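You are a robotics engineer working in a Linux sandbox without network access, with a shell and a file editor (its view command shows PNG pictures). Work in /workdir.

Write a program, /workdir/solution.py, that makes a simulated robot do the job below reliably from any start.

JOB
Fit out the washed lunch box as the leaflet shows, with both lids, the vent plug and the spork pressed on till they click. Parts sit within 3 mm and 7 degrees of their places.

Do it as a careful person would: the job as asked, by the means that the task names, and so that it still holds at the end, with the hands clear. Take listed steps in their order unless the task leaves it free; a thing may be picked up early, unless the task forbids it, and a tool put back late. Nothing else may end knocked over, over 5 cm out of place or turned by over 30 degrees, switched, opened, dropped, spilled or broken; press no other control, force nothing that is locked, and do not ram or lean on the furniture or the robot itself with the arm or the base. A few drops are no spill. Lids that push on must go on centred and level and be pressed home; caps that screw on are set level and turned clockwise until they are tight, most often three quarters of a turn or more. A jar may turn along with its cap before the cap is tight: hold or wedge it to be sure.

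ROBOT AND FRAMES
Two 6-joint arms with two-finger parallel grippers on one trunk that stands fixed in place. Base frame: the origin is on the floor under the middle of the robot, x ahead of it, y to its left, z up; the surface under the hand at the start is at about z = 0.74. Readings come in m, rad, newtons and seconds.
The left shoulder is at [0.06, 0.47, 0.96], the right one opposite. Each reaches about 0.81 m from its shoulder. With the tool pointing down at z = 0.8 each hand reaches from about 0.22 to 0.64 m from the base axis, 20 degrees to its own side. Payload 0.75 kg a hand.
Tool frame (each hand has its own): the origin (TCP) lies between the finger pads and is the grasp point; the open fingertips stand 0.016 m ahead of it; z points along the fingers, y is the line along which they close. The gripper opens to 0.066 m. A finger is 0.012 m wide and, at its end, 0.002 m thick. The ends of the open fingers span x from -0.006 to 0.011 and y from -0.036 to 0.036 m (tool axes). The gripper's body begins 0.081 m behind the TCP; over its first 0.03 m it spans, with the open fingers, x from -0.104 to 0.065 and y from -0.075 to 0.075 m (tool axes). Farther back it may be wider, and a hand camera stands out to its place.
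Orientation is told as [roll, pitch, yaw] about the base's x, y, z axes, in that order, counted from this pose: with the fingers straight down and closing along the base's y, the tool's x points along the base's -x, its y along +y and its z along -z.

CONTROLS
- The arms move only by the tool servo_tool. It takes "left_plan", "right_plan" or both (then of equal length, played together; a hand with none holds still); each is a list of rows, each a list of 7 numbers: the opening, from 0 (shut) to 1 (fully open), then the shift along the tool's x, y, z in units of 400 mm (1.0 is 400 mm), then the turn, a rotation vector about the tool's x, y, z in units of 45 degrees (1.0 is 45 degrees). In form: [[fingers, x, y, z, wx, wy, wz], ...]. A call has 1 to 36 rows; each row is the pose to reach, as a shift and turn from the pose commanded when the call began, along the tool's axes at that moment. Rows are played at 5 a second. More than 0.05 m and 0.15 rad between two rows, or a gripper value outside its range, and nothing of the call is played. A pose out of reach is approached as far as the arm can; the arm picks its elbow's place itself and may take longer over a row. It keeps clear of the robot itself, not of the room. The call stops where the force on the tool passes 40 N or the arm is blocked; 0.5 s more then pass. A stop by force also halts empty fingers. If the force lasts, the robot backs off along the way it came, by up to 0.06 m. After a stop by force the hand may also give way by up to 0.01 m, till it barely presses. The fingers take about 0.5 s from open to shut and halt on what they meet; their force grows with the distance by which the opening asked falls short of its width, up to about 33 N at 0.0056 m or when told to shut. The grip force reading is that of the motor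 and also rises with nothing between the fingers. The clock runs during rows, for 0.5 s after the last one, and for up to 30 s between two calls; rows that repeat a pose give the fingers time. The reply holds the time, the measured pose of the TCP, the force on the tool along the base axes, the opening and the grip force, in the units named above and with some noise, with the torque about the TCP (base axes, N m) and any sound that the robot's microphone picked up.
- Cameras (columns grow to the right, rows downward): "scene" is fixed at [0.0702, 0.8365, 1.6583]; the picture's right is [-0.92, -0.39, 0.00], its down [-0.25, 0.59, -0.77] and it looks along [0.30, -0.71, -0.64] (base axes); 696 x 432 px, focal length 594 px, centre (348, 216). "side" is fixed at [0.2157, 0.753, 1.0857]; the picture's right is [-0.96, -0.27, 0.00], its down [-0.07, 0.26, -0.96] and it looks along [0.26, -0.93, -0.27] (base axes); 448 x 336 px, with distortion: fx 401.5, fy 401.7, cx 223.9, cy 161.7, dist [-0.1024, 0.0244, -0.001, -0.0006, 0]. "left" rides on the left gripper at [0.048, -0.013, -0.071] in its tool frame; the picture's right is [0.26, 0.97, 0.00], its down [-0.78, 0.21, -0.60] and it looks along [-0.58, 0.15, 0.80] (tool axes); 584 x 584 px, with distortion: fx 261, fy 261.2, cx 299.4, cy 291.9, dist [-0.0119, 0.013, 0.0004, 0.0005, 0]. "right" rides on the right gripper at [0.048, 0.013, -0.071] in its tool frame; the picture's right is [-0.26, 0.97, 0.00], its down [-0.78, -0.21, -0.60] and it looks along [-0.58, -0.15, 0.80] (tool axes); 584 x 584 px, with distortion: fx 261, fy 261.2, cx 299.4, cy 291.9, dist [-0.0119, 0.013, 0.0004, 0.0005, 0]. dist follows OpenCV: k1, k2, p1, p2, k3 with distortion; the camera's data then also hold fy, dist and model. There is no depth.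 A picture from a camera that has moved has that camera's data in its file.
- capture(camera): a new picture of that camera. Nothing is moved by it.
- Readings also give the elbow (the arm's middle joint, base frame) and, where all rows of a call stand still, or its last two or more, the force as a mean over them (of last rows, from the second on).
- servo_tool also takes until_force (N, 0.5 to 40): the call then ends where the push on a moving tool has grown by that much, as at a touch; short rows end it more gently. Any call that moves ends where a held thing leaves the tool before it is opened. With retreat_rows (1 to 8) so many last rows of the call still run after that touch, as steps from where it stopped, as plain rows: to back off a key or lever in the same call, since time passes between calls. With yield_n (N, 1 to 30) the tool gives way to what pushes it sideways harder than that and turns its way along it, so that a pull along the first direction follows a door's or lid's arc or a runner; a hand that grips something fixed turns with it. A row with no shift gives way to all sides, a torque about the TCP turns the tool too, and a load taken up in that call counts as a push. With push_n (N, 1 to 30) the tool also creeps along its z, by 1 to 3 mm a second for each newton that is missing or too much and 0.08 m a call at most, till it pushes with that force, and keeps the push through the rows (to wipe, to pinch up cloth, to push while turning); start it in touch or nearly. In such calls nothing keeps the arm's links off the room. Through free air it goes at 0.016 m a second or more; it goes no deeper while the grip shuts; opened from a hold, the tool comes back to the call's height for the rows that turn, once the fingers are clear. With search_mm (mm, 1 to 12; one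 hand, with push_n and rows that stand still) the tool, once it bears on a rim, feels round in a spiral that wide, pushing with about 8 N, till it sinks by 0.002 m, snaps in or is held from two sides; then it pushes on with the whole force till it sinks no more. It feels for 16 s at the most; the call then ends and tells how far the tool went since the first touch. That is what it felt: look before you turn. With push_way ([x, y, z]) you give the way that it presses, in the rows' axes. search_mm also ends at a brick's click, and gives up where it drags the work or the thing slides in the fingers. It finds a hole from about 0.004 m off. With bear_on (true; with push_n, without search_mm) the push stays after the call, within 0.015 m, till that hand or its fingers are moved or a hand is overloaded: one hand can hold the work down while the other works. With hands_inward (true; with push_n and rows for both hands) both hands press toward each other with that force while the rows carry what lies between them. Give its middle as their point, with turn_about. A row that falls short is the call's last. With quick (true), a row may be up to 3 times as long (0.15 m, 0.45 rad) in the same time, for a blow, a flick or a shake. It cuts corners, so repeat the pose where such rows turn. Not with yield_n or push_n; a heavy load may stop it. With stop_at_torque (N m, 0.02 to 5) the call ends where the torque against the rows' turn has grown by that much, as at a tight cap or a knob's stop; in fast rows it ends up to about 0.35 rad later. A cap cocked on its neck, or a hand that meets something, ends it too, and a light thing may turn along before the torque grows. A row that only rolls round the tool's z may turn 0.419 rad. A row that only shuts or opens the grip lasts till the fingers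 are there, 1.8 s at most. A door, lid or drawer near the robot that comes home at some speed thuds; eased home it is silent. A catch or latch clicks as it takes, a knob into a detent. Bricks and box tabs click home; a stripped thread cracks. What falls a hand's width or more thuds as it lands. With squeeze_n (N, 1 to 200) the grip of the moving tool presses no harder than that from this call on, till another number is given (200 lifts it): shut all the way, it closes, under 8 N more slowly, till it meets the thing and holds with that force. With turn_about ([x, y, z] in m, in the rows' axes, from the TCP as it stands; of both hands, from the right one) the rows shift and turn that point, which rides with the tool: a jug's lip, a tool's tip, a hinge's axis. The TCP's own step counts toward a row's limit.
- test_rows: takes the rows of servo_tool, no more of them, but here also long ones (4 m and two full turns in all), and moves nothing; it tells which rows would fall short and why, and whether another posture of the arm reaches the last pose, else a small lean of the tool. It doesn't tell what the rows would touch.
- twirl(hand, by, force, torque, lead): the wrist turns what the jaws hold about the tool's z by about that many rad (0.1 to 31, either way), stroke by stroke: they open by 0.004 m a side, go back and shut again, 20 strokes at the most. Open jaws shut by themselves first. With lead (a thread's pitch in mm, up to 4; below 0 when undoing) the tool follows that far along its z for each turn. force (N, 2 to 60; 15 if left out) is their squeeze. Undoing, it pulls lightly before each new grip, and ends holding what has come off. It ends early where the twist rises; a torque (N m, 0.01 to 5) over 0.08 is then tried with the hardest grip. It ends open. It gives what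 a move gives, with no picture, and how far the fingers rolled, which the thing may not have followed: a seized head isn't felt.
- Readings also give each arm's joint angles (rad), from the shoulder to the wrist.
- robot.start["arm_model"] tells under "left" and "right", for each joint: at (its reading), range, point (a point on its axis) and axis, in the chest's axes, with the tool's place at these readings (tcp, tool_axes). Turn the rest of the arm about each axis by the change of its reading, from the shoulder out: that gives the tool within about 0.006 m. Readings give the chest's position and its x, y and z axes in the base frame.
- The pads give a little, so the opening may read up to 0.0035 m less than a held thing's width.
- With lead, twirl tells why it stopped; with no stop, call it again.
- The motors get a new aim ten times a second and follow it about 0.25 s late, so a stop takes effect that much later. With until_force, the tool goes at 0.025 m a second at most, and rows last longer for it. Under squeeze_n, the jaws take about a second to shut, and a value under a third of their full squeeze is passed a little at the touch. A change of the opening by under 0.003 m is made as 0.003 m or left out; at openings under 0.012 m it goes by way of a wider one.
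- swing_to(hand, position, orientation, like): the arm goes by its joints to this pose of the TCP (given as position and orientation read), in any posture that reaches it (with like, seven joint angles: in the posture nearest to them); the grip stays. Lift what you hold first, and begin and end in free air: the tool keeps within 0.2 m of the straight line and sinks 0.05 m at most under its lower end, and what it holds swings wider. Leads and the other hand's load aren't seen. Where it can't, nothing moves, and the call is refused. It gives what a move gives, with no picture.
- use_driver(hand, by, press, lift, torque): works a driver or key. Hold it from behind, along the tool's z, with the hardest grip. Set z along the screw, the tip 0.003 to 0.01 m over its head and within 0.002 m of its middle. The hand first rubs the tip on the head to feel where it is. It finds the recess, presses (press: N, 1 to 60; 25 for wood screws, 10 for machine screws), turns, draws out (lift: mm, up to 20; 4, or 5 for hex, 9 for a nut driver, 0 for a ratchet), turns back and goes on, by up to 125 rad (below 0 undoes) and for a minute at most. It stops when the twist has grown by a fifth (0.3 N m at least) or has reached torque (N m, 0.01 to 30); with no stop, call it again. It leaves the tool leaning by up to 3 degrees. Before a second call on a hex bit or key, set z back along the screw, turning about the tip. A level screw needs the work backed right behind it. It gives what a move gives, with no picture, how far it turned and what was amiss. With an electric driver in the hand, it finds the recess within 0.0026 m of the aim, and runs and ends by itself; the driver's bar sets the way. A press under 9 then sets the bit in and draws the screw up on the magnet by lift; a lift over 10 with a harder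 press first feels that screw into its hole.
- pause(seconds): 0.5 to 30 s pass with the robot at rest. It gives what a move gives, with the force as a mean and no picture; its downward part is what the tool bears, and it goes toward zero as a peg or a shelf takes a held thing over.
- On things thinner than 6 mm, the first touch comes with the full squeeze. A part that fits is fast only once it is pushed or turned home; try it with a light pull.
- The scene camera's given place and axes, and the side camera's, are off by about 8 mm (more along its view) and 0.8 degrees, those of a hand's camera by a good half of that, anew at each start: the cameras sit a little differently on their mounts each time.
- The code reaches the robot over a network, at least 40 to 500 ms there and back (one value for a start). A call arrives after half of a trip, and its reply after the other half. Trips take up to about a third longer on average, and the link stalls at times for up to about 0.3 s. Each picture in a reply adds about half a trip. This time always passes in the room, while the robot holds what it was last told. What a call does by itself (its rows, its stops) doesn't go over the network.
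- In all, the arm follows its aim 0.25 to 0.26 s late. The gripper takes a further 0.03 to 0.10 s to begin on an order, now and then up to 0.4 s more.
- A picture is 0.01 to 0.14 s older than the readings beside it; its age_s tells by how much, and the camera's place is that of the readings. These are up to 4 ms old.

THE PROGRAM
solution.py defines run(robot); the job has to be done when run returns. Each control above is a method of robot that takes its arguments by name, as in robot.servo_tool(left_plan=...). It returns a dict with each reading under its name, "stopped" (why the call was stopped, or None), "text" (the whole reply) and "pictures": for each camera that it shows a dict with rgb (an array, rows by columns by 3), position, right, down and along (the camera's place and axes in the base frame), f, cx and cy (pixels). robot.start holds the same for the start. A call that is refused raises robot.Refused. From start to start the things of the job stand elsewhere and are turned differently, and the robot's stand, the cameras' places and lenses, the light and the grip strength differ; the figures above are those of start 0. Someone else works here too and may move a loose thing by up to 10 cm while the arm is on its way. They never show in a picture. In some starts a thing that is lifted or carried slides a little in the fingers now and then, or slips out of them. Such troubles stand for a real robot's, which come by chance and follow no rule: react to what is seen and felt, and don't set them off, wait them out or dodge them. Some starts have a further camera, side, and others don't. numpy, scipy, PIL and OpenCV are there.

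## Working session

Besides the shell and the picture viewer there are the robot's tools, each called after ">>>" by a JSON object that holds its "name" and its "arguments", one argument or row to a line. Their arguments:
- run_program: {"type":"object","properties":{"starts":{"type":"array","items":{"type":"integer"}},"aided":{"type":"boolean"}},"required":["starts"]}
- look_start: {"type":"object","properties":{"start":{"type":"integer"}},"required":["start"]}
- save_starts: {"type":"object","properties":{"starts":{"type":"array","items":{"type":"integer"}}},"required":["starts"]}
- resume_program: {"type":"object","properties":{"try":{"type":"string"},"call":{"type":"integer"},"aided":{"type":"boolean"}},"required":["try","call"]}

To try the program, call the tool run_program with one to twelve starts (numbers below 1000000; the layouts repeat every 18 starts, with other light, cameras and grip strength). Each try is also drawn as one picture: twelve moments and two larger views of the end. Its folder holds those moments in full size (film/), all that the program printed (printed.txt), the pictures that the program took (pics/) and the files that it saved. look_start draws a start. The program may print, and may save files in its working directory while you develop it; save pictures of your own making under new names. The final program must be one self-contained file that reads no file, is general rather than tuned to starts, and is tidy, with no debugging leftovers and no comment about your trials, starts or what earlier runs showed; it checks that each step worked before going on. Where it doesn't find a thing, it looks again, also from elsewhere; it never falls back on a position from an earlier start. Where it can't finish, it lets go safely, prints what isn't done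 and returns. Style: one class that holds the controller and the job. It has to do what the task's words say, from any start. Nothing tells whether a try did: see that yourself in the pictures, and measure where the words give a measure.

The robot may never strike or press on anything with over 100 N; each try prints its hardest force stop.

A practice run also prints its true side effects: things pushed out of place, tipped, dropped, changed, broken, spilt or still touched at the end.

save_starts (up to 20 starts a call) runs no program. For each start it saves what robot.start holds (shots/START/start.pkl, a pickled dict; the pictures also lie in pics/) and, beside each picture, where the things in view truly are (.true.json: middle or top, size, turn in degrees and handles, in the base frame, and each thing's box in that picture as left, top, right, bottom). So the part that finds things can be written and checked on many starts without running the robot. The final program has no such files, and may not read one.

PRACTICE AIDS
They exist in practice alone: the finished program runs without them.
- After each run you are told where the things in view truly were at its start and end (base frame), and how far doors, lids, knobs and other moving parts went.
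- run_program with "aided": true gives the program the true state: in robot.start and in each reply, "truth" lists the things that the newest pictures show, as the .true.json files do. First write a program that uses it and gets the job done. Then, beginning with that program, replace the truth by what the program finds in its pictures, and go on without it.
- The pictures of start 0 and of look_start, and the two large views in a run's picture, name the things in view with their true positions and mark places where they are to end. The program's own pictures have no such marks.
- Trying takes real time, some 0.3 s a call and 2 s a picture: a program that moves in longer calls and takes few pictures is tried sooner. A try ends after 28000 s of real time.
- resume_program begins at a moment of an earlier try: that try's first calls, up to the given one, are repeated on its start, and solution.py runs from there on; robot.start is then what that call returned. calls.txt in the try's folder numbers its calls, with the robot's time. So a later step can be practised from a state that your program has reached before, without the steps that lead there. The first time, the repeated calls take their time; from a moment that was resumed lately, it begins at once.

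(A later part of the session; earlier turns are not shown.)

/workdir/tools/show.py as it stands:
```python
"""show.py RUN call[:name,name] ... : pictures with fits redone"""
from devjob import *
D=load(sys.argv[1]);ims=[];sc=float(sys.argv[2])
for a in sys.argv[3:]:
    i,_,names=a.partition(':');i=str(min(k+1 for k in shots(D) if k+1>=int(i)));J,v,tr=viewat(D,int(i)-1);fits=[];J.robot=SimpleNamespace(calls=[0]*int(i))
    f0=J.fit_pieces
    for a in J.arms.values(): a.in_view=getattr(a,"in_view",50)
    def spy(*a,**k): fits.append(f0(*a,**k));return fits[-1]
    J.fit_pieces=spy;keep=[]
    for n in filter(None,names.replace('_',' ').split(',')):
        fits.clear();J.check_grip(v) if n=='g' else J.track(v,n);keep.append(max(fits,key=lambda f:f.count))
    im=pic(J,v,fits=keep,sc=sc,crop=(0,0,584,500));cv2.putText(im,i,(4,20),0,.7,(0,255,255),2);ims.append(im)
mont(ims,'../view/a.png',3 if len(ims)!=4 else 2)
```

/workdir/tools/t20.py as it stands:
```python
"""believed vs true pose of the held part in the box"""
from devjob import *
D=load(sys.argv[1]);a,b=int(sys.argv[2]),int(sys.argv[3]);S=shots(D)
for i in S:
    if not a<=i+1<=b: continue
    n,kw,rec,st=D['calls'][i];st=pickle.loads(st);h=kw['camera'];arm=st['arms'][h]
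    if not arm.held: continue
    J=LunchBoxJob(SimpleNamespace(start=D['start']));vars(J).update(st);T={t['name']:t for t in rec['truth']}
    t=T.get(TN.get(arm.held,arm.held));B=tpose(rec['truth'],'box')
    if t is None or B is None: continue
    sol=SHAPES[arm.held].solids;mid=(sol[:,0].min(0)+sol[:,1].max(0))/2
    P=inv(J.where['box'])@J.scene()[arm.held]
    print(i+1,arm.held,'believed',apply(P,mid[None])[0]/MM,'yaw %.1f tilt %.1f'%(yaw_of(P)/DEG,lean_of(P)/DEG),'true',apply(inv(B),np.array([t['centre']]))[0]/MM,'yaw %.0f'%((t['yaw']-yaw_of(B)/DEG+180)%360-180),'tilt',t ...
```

View /workdir/view/a.png

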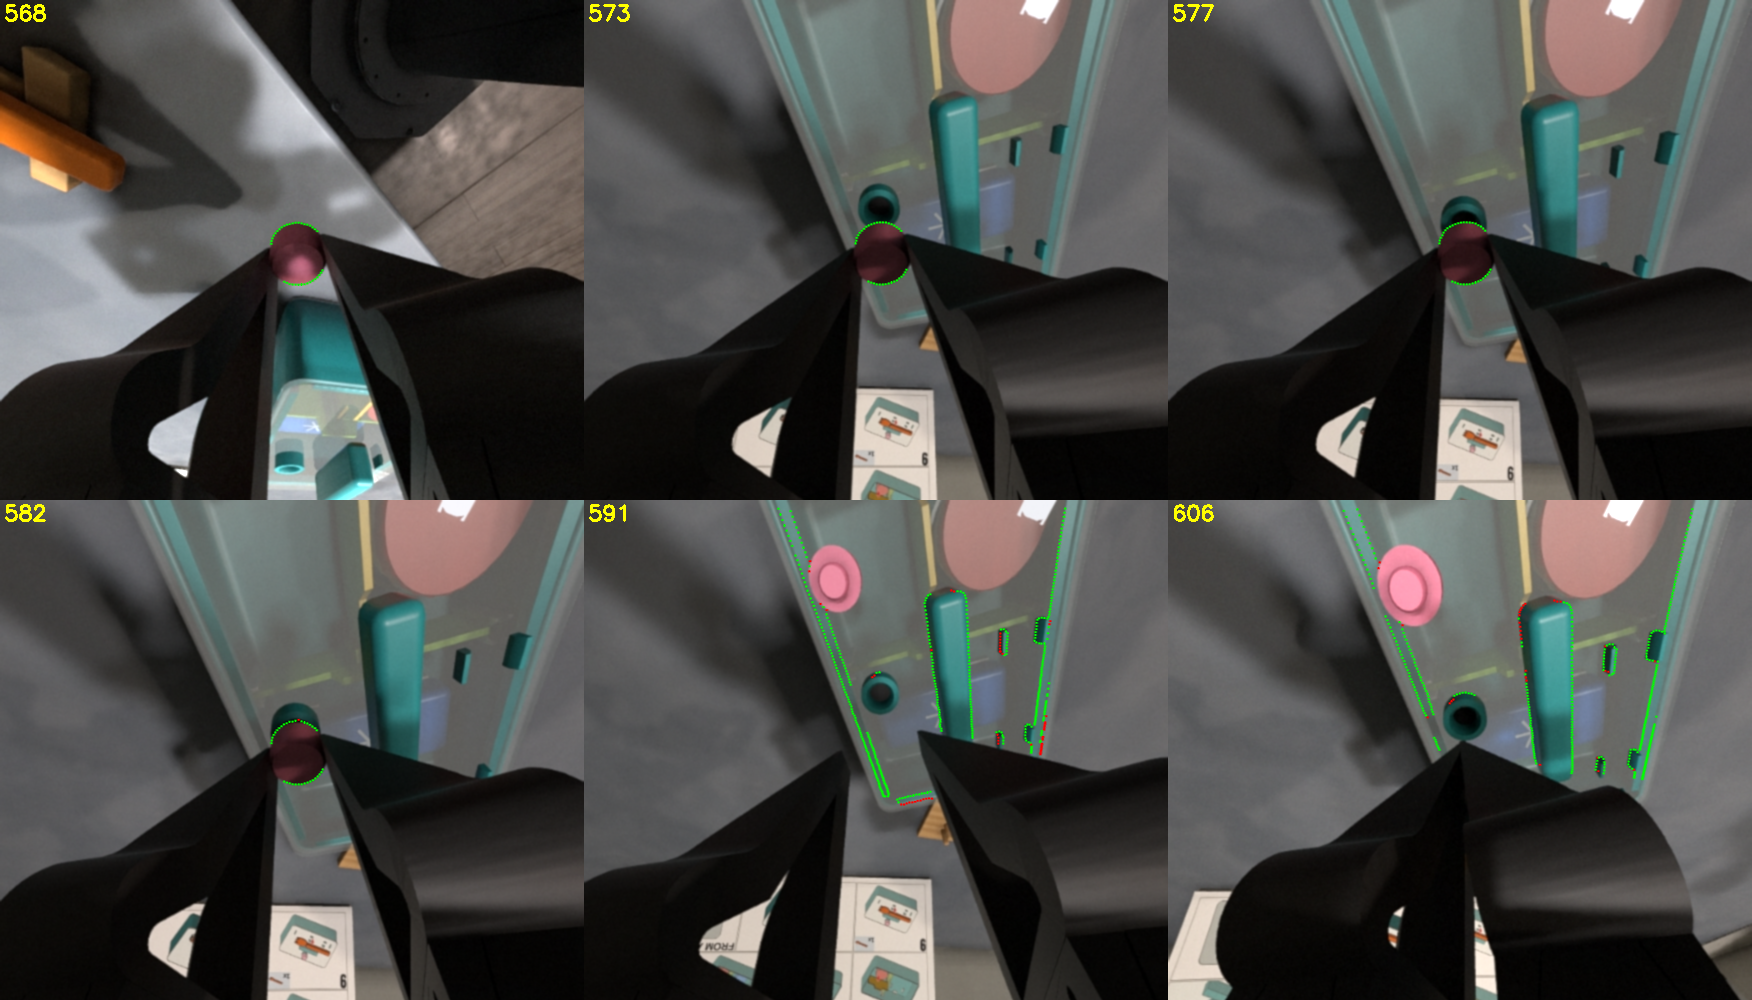

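```bash
cd /workdir; awk -F'[][]' '$2>=387 && $2<=456' runs/022_start10/full.txt | grep -v -E "lowered|track" | awk -F'[][]' '!/down/ || ($2>416 && $2<426)' | cut -c1-130; cd tools; python t20.py 022_start10 385 490 | cut -c1-130;  python show.py 022_start10 1.0 389:g 425:g 435:g
```

```text
[387] closed 41.0 [-0.4  0.  -0.3] -0.04 32.9
[389] grip ice pack 198 0.9 [ 0.1  0.   0.1  0.8 -0.2 -0.1] -0.25 
[391] grip ice pack 183 0.82 [ 0.1  0.1 -0.2  0.1  0.1  0. ] -0.66 
[397] grip ice pack 184 0.84 [-0.   0.   0.2  0.  -0.1  0.3] -0.08 
[397] line up 66.0 [ 0.3 -0.5  1.1 -0.1  0.9  0.1]
[403] grip ice pack 185 0.83 [ 0.   0.1  0.  -0.2 -0.   0. ] -0.1 
[403] line up 18.0 [ 4.8 -3.1 -2.3  0.   0.7 -0.1]
[411]   other 172 0.76 [ 0.1  0.1 -0.1 -0.  -0.1 -0. ]
[411] grip ice pack 173 0.78 [-0.1  0.2  0.2 -0.2  0.1 -0.1] -0.08 
[411] line up 18.0 [-2.3  0.4  0.6  0.8  0.4  1.2]
[416]   other 176 0.79 [-0.1  0.1  0.  -0.   0.1 -0. ]
[416] grip ice pack 170 0.77 [-0.1  0.2  0.2 -0.1  0.2 -0.1] -0.01 
[416] line up 18.0 [ 0.8 -1.1  0.1  0.3 -0.2 -0.4]
[420]     down [ -1.2   2.  -24.4   1.2   0.5   0.1] [-0.1, 0.8, 1.2]
[421]     down [ -0.4   0.4 -19.3   0.7   0.2   0.1] [-2.8, 4.8, 0.6]
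[422]     down [ -0.7   0.8 -18.4   0.7   0.2   0.1] [-1.1, 1.9, 1.2]
[423]     down [ -1.2   1.5 -16.4   0.9   0.5   0.1] [0.3, 0.1, 1.1]
[424]     down [ -1.4   1.6 -16.    1.    0.6  -0. ] [-1.8, 4.5, 5.3]
[425]   other 174 0.79 [-0.2  0.3  0.5 -0.   0.1 -0.1]
[425] grip ice pack 166 0.74 [-0.1  0.3  0.2 -0.2  0.  -0.2] -0.06 
[425] sunk 8.93 [-0.4  2.   8.   1.1 -0.   0. ]
[425] BLOCKED
[428] grip ice pack 180 0.81 [-0.1  0.   0.3 -0.2  0.   0.3] -0.03 
[428] line up 66.0 [-3.8  2.7  0.8 -0.1 -0.1 -0.4]
[430] grip ice pack 193 0.87 [-0.   0.   0.2 -0.2 -0.1  0.3] -0.09 
[430] line up 66.0 [-1.   0.   0.6 -1.1 -0.6 -0.7]
[436] grip ice pack 183 0.82 [ 0.1  0.1 -0.  -0.1 -0.   0.1] -0.19 
[436] line up 18.0 [-1.8  0.2  0.9 -0.3 -0.5  1.3]
[445]   other 190 0.85 [ 0.1  0.1 -0.2 -0.  -0.   0.1]
[445] grip ice pack 172 0.77 [ 0.   0.1  0.  -0.1 -0.1  0.2] -0.35 
[445] line up 18.0 [ 2.8 -1.3 -2.2 -1.2 -1.3 -0.8]
[448] grip ice pack 184 0.83 [ 0.1  0.1  0.  -0.1  0.   0. ] -0.25 
[448] line up 18.0 [-2.7  1.4  0.8 -0.1 -0.3  0.9]
[454]   other 186 0.83 [ 0.1  0.1 -0.2 -0.  -0.2  0. ]
[454] grip ice pack 167 0.75 [-0.1  0.1  0.1 -0.1 -0.1  0.1] -0.27 
[454] line up 18.0 [ 1.6 -1.1 -0.8 -1.6 -1.  -1.3]
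389 ice pack believed [-205.2 -239.    38.6] yaw -46.6 tilt 0.5 true [-201.5 -243.9   40. ] yaw -46 tilt 0 box [371.  12.] -151
391 ice pack believed [-42.6  -0.2 125. ] yaw -0.4 tilt 0.2 true [-42.2  -1.8 126. ] yaw 0 tilt 1 box [371.  12.] -151
397 ice pack believed [-43.2  -0.9  81. ] yaw -0.2 tilt 0.9 true [-43.   -1.3  80. ] yaw 0 tilt 1 box [371.  12.] -151
403 ice pack believed [-42.8  -0.7  33. ] yaw 0.2 tilt 0.9 true [-43.   -1.3  34. ] yaw 0 tilt 1 box [371.  12.] -151
411 ice pack believed [-43.5  -0.   33.4] yaw -0.1 tilt 0.1 true [-45.9   3.7  32. ] yaw 0 tilt 0 box [371.  12.] -151
416 ice pack believed [-43.6  -0.7  32.4] yaw 0.1 tilt 0.4 true [-45.6   2.4  32. ] yaw 2 tilt 1 box [371.  12.] -151
425 ice pack believed [-43.4   1.8  23. ] yaw 0.0 tilt 1.1 true [-45.9   6.   22. ] yaw 1 tilt 0 box [371.  12.] -151
428 ice pack believed [-42.8  -0.5  82. ] yaw -0.1 tilt 0.5 true [-44.6   4.1  81. ] yaw 1 tilt 1 box [371.  12.] -151
430 ice pack believed [-43.7   0.3  80. ] yaw 0.3 tilt 1.2 true [-44.3   0.5  81. ] yaw 1 tilt 2 box [371.  12.] -151
436 ice pack believed [-43.2  -0.2  33.6] yaw -0.1 tilt 1.5 true [-42.5  -0.4  34. ] yaw 0 tilt 2 box [371.  12.] -151
445 ice pack believed [-42.5  -0.7  33.7] yaw 0.0 tilt 1.1 true [-41.3  -2.3  36. ] yaw 2 tilt 2 box [371.  12.] -151
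448 ice pack believed [-43.    0.2  34. ] yaw -0.0 tilt 0.9 true [-42.9   0.9  34. ] yaw 1 tilt 1 box [371.  12.] -151
454 ice pack believed [-44.   -0.   32.4] yaw 0.0 tilt 1.0 true [-42.2  -1.8  34. ] yaw 2 tilt 2 box [371.  12.] -151
462 ice pack believed [-40.7  -0.8 125.5] yaw -0.3 tilt 0.1 true [-41.6   1.3 125. ] yaw 0 tilt 0 box [371.  12.] -151
468 ice pack believed [-43.2  -0.6  82.7] yaw 0.0 tilt 0.5 true [-43.   -1.3  83. ] yaw 0 tilt 1 box [371.  12.] -151
476 ice pack believed [-43.2  -0.6  31.1] yaw 0.3 tilt 0.4 true [-43.9  -0.8  32. ] yaw 1 tilt 1 box [371.  12.] -151
487 ice pack believed [-43.2   1.7  14.3] yaw 0.1 tilt 0.4 true [-42.1   0.4  15. ] yaw 0 tilt 0 box [372.  12.] -151
[389] grip ice pack 198 0.9 [ 0.1  0.   0.1  0.8 -0.2 -0.1] -0.25 
[425]   other 174 0.79 [-0.2  0.3  0.5 -0.   0.1 -0.1]
[425] grip ice pack 166 0.74 [-0.1  0.3  0.2 -0.2  0.  -0.2] -0.06 
[436] grip ice pack 183 0.82 [ 0.1  0.1 -0.  -0.1 -0.   0.1] -0.19 
```

View /workdir/view/a.png

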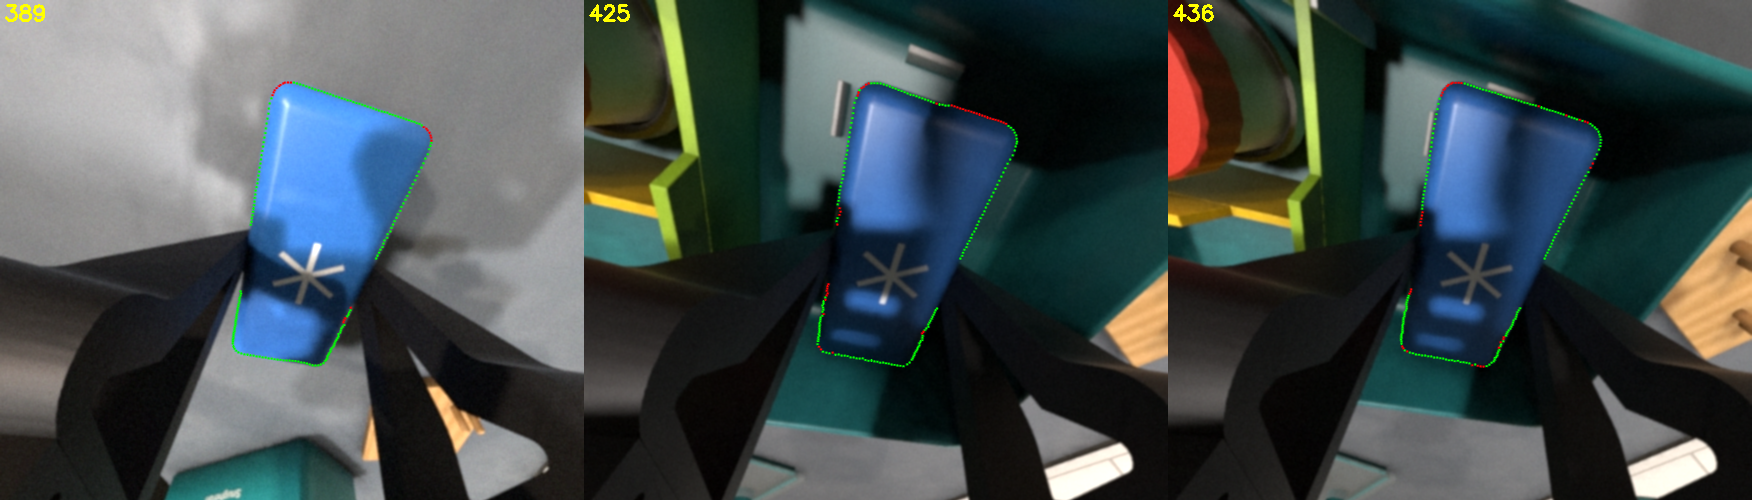

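```bash
cd /workdir; awk -F'[][]' '$2>=387 && $2<=490' runs/022_start10/full.txt | grep -E "track" | cut -c1-130; grep -h -B1 -E "line up (1[0-9])" runs/022_start2/full.txt runs/022_start10/full.txt | grep track | cut -c1-130; cd tools;  python show.py 022_start10 1.0 397:box 403:box 411:box
```

```text
[391] track box 90 0.8 [ 0.8 -0.  -0.6 -0.6 -0.4 -0.4] [0.1 0.2 0.3 0.2 0.3 0.1] 0.35 wide
[397] track box 114 0.78 [-0.3  0.4  1.3  0.3 -0.3 -0.1] [0.1 0.1 0.3 0.2 0.2 0.1] 0.1 
[403] track box 99 0.82 [-2.7  4.6 -2.5  0.   0.2  0.2] [0.3 0.1 0.2 0.3 0.2 0.3] -0.22 wide
[411] track box 93 0.72 [ 1.3 -0.7  1.  -0.9 -0.   1.1] [0.1 0.2 0.2 0.1 0.1 0.1] -0.16 
[416] track box 95 0.79 [-0.7  0.9 -0.5  0.2  0.1 -0.3] [0.1 0.1 0.2 0.1 0.2 0.1] -0.16 wide
[428] track box 117 0.76 [ 2.1 -4.2  1.8  0.6 -0.1 -0.5] [0.1 0.1 0.3 0.2 0.2 0.1] -0.01 
[430] track box 107 0.76 [ 0.1 -0.4 -0.3  0.1 -0.1 -0.3] [0.1 0.1 0.3 0.2 0.2 0.1] 0.02 
[436] track box 112 0.82 [ 1.1 -0.7  1.3 -1.   0.2  1.2] [0.1 0.2 0.2 0.1 0.2 0.1] 0.03 wide
[445] track box 94 0.94 [-1.1  1.5 -1.5  0.7  0.1 -0.8] [0.4 0.4 0.3 0.2 0.2 0.2] -0.04 
[448] track box 93 0.71 [ 1.6 -1.8  1.8 -0.6 -0.   0.9] [0.1 0.1 0.2 0.1 0.2 0.1] 0.02 
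[454] track box 85 0.87 [-1.7  0.9 -1.2  0.9 -0.1 -1.3] [0.8 1.3 0.7 0.3 0.2 0.3] -0.02 wide
[459] track box 166 0.96 [ 0.3  1.6 -0.6 -0.1 -0.1 -0. ] [0.2 0.1 0.3 0.2 0.2 0.1] -0.3 
[462] track box 100 0.79 [-0.1 -2.  -0.1 -0.1  0.2 -0.1] [0.1 0.1 0.3 0.2 0.2 0.1] 0.18 
[468] track box 108 0.81 [-0.3  1.5  0.9 -0.3 -0.4  1. ] [0.1 0.1 0.3 0.2 0.2 0.1] 0.03 wide
[476] track box 82 0.83 [ 0.1 -0.6 -0.3  0.7  0.4 -0.9] [0.3 0.2 0.3 0.2 0.2 0.3] 0.02 wide
[216] track box 227 0.97 [ 0.6  0.1 -0.1  0.3 -0.3 -0.1] [0.1 0.1 0.2 0.1 0.1 0. ] -0.15 
[266] track box 123 0.88 [-0.  -0.1 -1.2 -0.3  0.8  0.2] [0.1 0.2 0.2 0.2 0.1 0.1] 0.02 
[443] track box 140 0.99 [0.6 0.4 0.2 0.1 0.3 0.2] [0.2 0.1 0.2 0.1 0.1 0.1] 0.01 
[530] track lid 486 0.7 [ 0.3  0.1 -0.5  0.1  0.   0. ] [0.  0.  0.1 0.1 0.  0. ] -0.19 
[680] track lid 300 0.82 [ 0.2 -0.1 -0.2  0.  -0.  -0.1] [0.  0.1 0.1 0.1 0.1 0.1] -0.38 
[215] track box 208 0.97 [ 0.3  0.2 -0.2  0.3 -0.2 -0.1] [0.1 0.2 0.3 0.1 0.1 0. ] -0.22 
[256] track box 204 0.93 [ 0.2 -0.1 -0.3  0.1 -0.1 -0. ] [0.1 0.1 0.2 0.1 0.1 0. ] -0.19 
[403] track box 99 0.82 [-2.7  4.6 -2.5  0.   0.2  0.2] [0.3 0.1 0.2 0.3 0.2 0.3] -0.22 wide
[411] track box 93 0.72 [ 1.3 -0.7  1.  -0.9 -0.   1.1] [0.1 0.2 0.2 0.1 0.1 0.1] -0.16 
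[416] track box 95 0.79 [-0.7  0.9 -0.5  0.2  0.1 -0.3] [0.1 0.1 0.2 0.1 0.2 0.1] -0.16 wide
[436] track box 112 0.82 [ 1.1 -0.7  1.3 -1.   0.2  1.2] [0.1 0.2 0.2 0.1 0.2 0.1] 0.03 wide
[445] track box 94 0.94 [-1.1  1.5 -1.5  0.7  0.1 -0.8] [0.4 0.4 0.3 0.2 0.2 0.2] -0.04 
[448] track box 93 0.71 [ 1.6 -1.8  1.8 -0.6 -0.   0.9] [0.1 0.1 0.2 0.1 0.2 0.1] 0.02 
[454] track box 85 0.87 [-1.7  0.9 -1.2  0.9 -0.1 -1.3] [0.8 1.3 0.7 0.3 0.2 0.3] -0.02 wide
[476] track box 82 0.83 [ 0.1 -0.6 -0.3  0.7  0.4 -0.9] [0.3 0.2 0.3 0.2 0.2 0.3] 0.02 wide
[577] track lid 426 0.85 [ 0.1 -0.  -0.2  0.1 -0.  -0.1] [0.1 0.  0.1 0.1 0.1 0. ] -0.22 wide
[397] track box 114 0.78 [-0.3  0.4  1.3  0.3 -0.3 -0.1] [0.1 0.1 0.3 0.2 0.2 0.1] 0.1 
[403] track box 99 0.82 [-2.7  4.6 -2.5  0.   0.2  0.2] [0.3 0.1 0.2 0.3 0.2 0.3] -0.22 wide
[411] track box 93 0.72 [ 1.3 -0.7  1.  -0.9 -0.   1.1] [0.1 0.2 0.2 0.1 0.1 0.1] -0.16 
```

View /workdir/view/a.png

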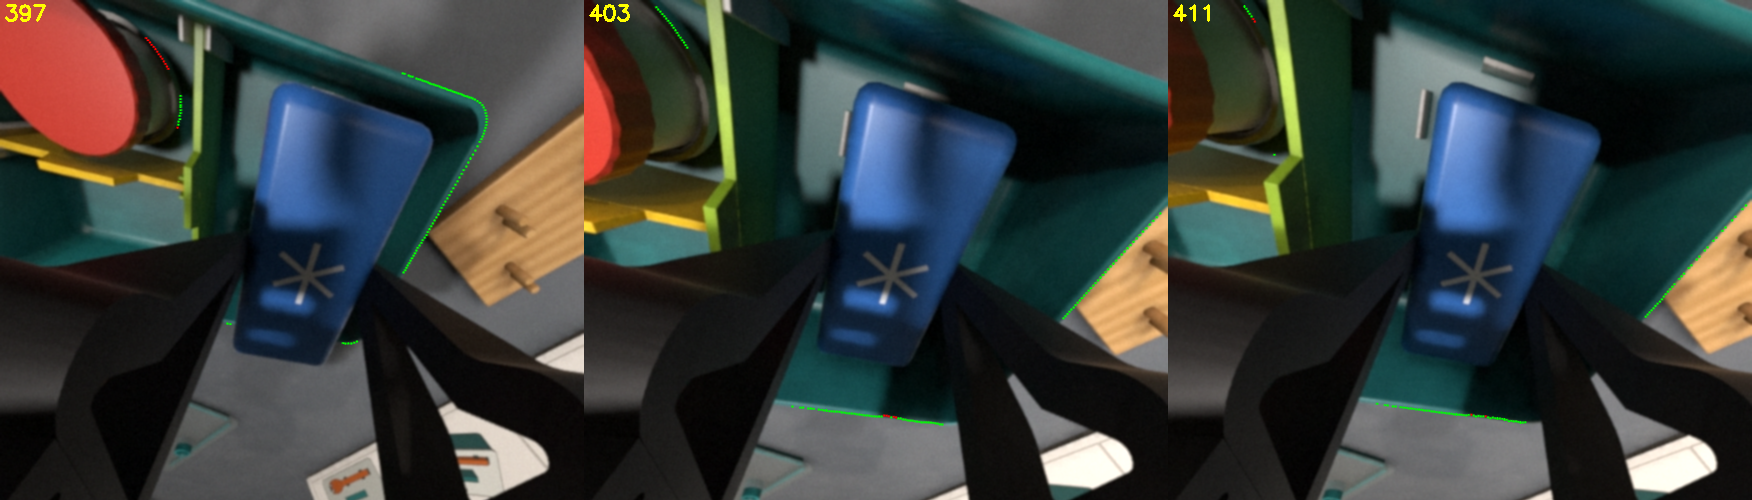

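```bash
cd /workdir; awk -F'[][]' '$2>=546 && $2<=568' runs/022_start2/full.txt | grep -v -E "lowered" | cut -c1-130; cd tools; python show.py 022_start2 1.0 548:spork 552:spork 662:g 665:g 680:g 694:spork
```

```text
[548] track spork 118 0.69 [2.6 0.5 0.3 0.  0.1 0.2] [0.3 0.1 0.6 0.3 0.3 0.1] 0.75 
[548] flip 1604.31
[548] ===== spork right 4.25 20.0
[552] track spork 142 0.64 [-6.5 -3.5  1.  -0.2  0.4 -0.3] [0.2 0.1 0.4 0.3 0.3 0.1] 0.75 wide
[552] flip 3224.88
[554]     down [-0.4  0.7 -8.1 -0.1  0.2  0.3] [0.0, 0.4, 0.4]
[555]     down [ 1.3  0.3 -4.2  0.2 -0.2 -0.1] [-2.0, -1.3, 1.6]
[556]     down [ 0.5 -0.4  0.   0.   0.  -0.3] [-0.9, -0.5, 0.8]
[557]     down [-0.6 -0.7 -6.  -0.   0.2  0.1] [-1.2, -0.4, 1.1]
[558]     down [ 0.  -0.2 -2.6  0.   0.2 -0.1] [-2.2, -1.2, 2.0]
[559]     down [ 0.7  0.  -0.1  0.1 -0.1 -0.1] [-2.0, -0.6, 1.0]
[561] closed 14.8 [ 0.2 -0.  -0.6] -0.09 33.7
[566] track lid 408 0.7 [ 0.4  0.5 -1.2  0.2 -0.1 -0.2] [0.1 0.1 0.2 0.2 0.2 0.1] -0.14 
[568] track spork 117 0.69 [ 0.7  3.1 -1.   0.1 -0.3  0.6] [0.2 0.1 0.5 0.3 0.3 0.1] 0.75 
[568] flip 1896.29
[568] ===== spork right 4.26 20.0
[548] track spork 118 0.69 [2.6 0.5 0.3 0.  0.1 0.2] [0.3 0.1 0.6 0.3 0.3 0.1] 0.75 
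[552] track spork 142 0.64 [-6.5 -3.5  1.  -0.2  0.4 -0.3] [0.2 0.1 0.4 0.3 0.3 0.1] 0.75 wide
[662]   other 106 0.95 [-0.1 -1.4 -2.   0.   0.6  0.6]
[662] grip spork 66 0.56 [-0.3 -1.4 -2.4  0.1  0.7  0.3] 0.75 SLID
[665]   other 103 0.92 [-0.9  0.4 -4.3  0.1  2.5 -0.3]
[665] grip spork 54 0.46 [ 0.1 -0.2 -0.3  0.1  0.2 -0.2] 0.75 SLID
[680] grip spork 105 0.95 [-0.   0.3 -0.1  0.2  0.1 -0.4] 0.75 
[694] track spork 139 0.9 [ 1.2 -1.8  2.  -0.1 -0.3  0.1] [0.1 0.1 0.4 0.3 0.3 0.1] -0.11 
```

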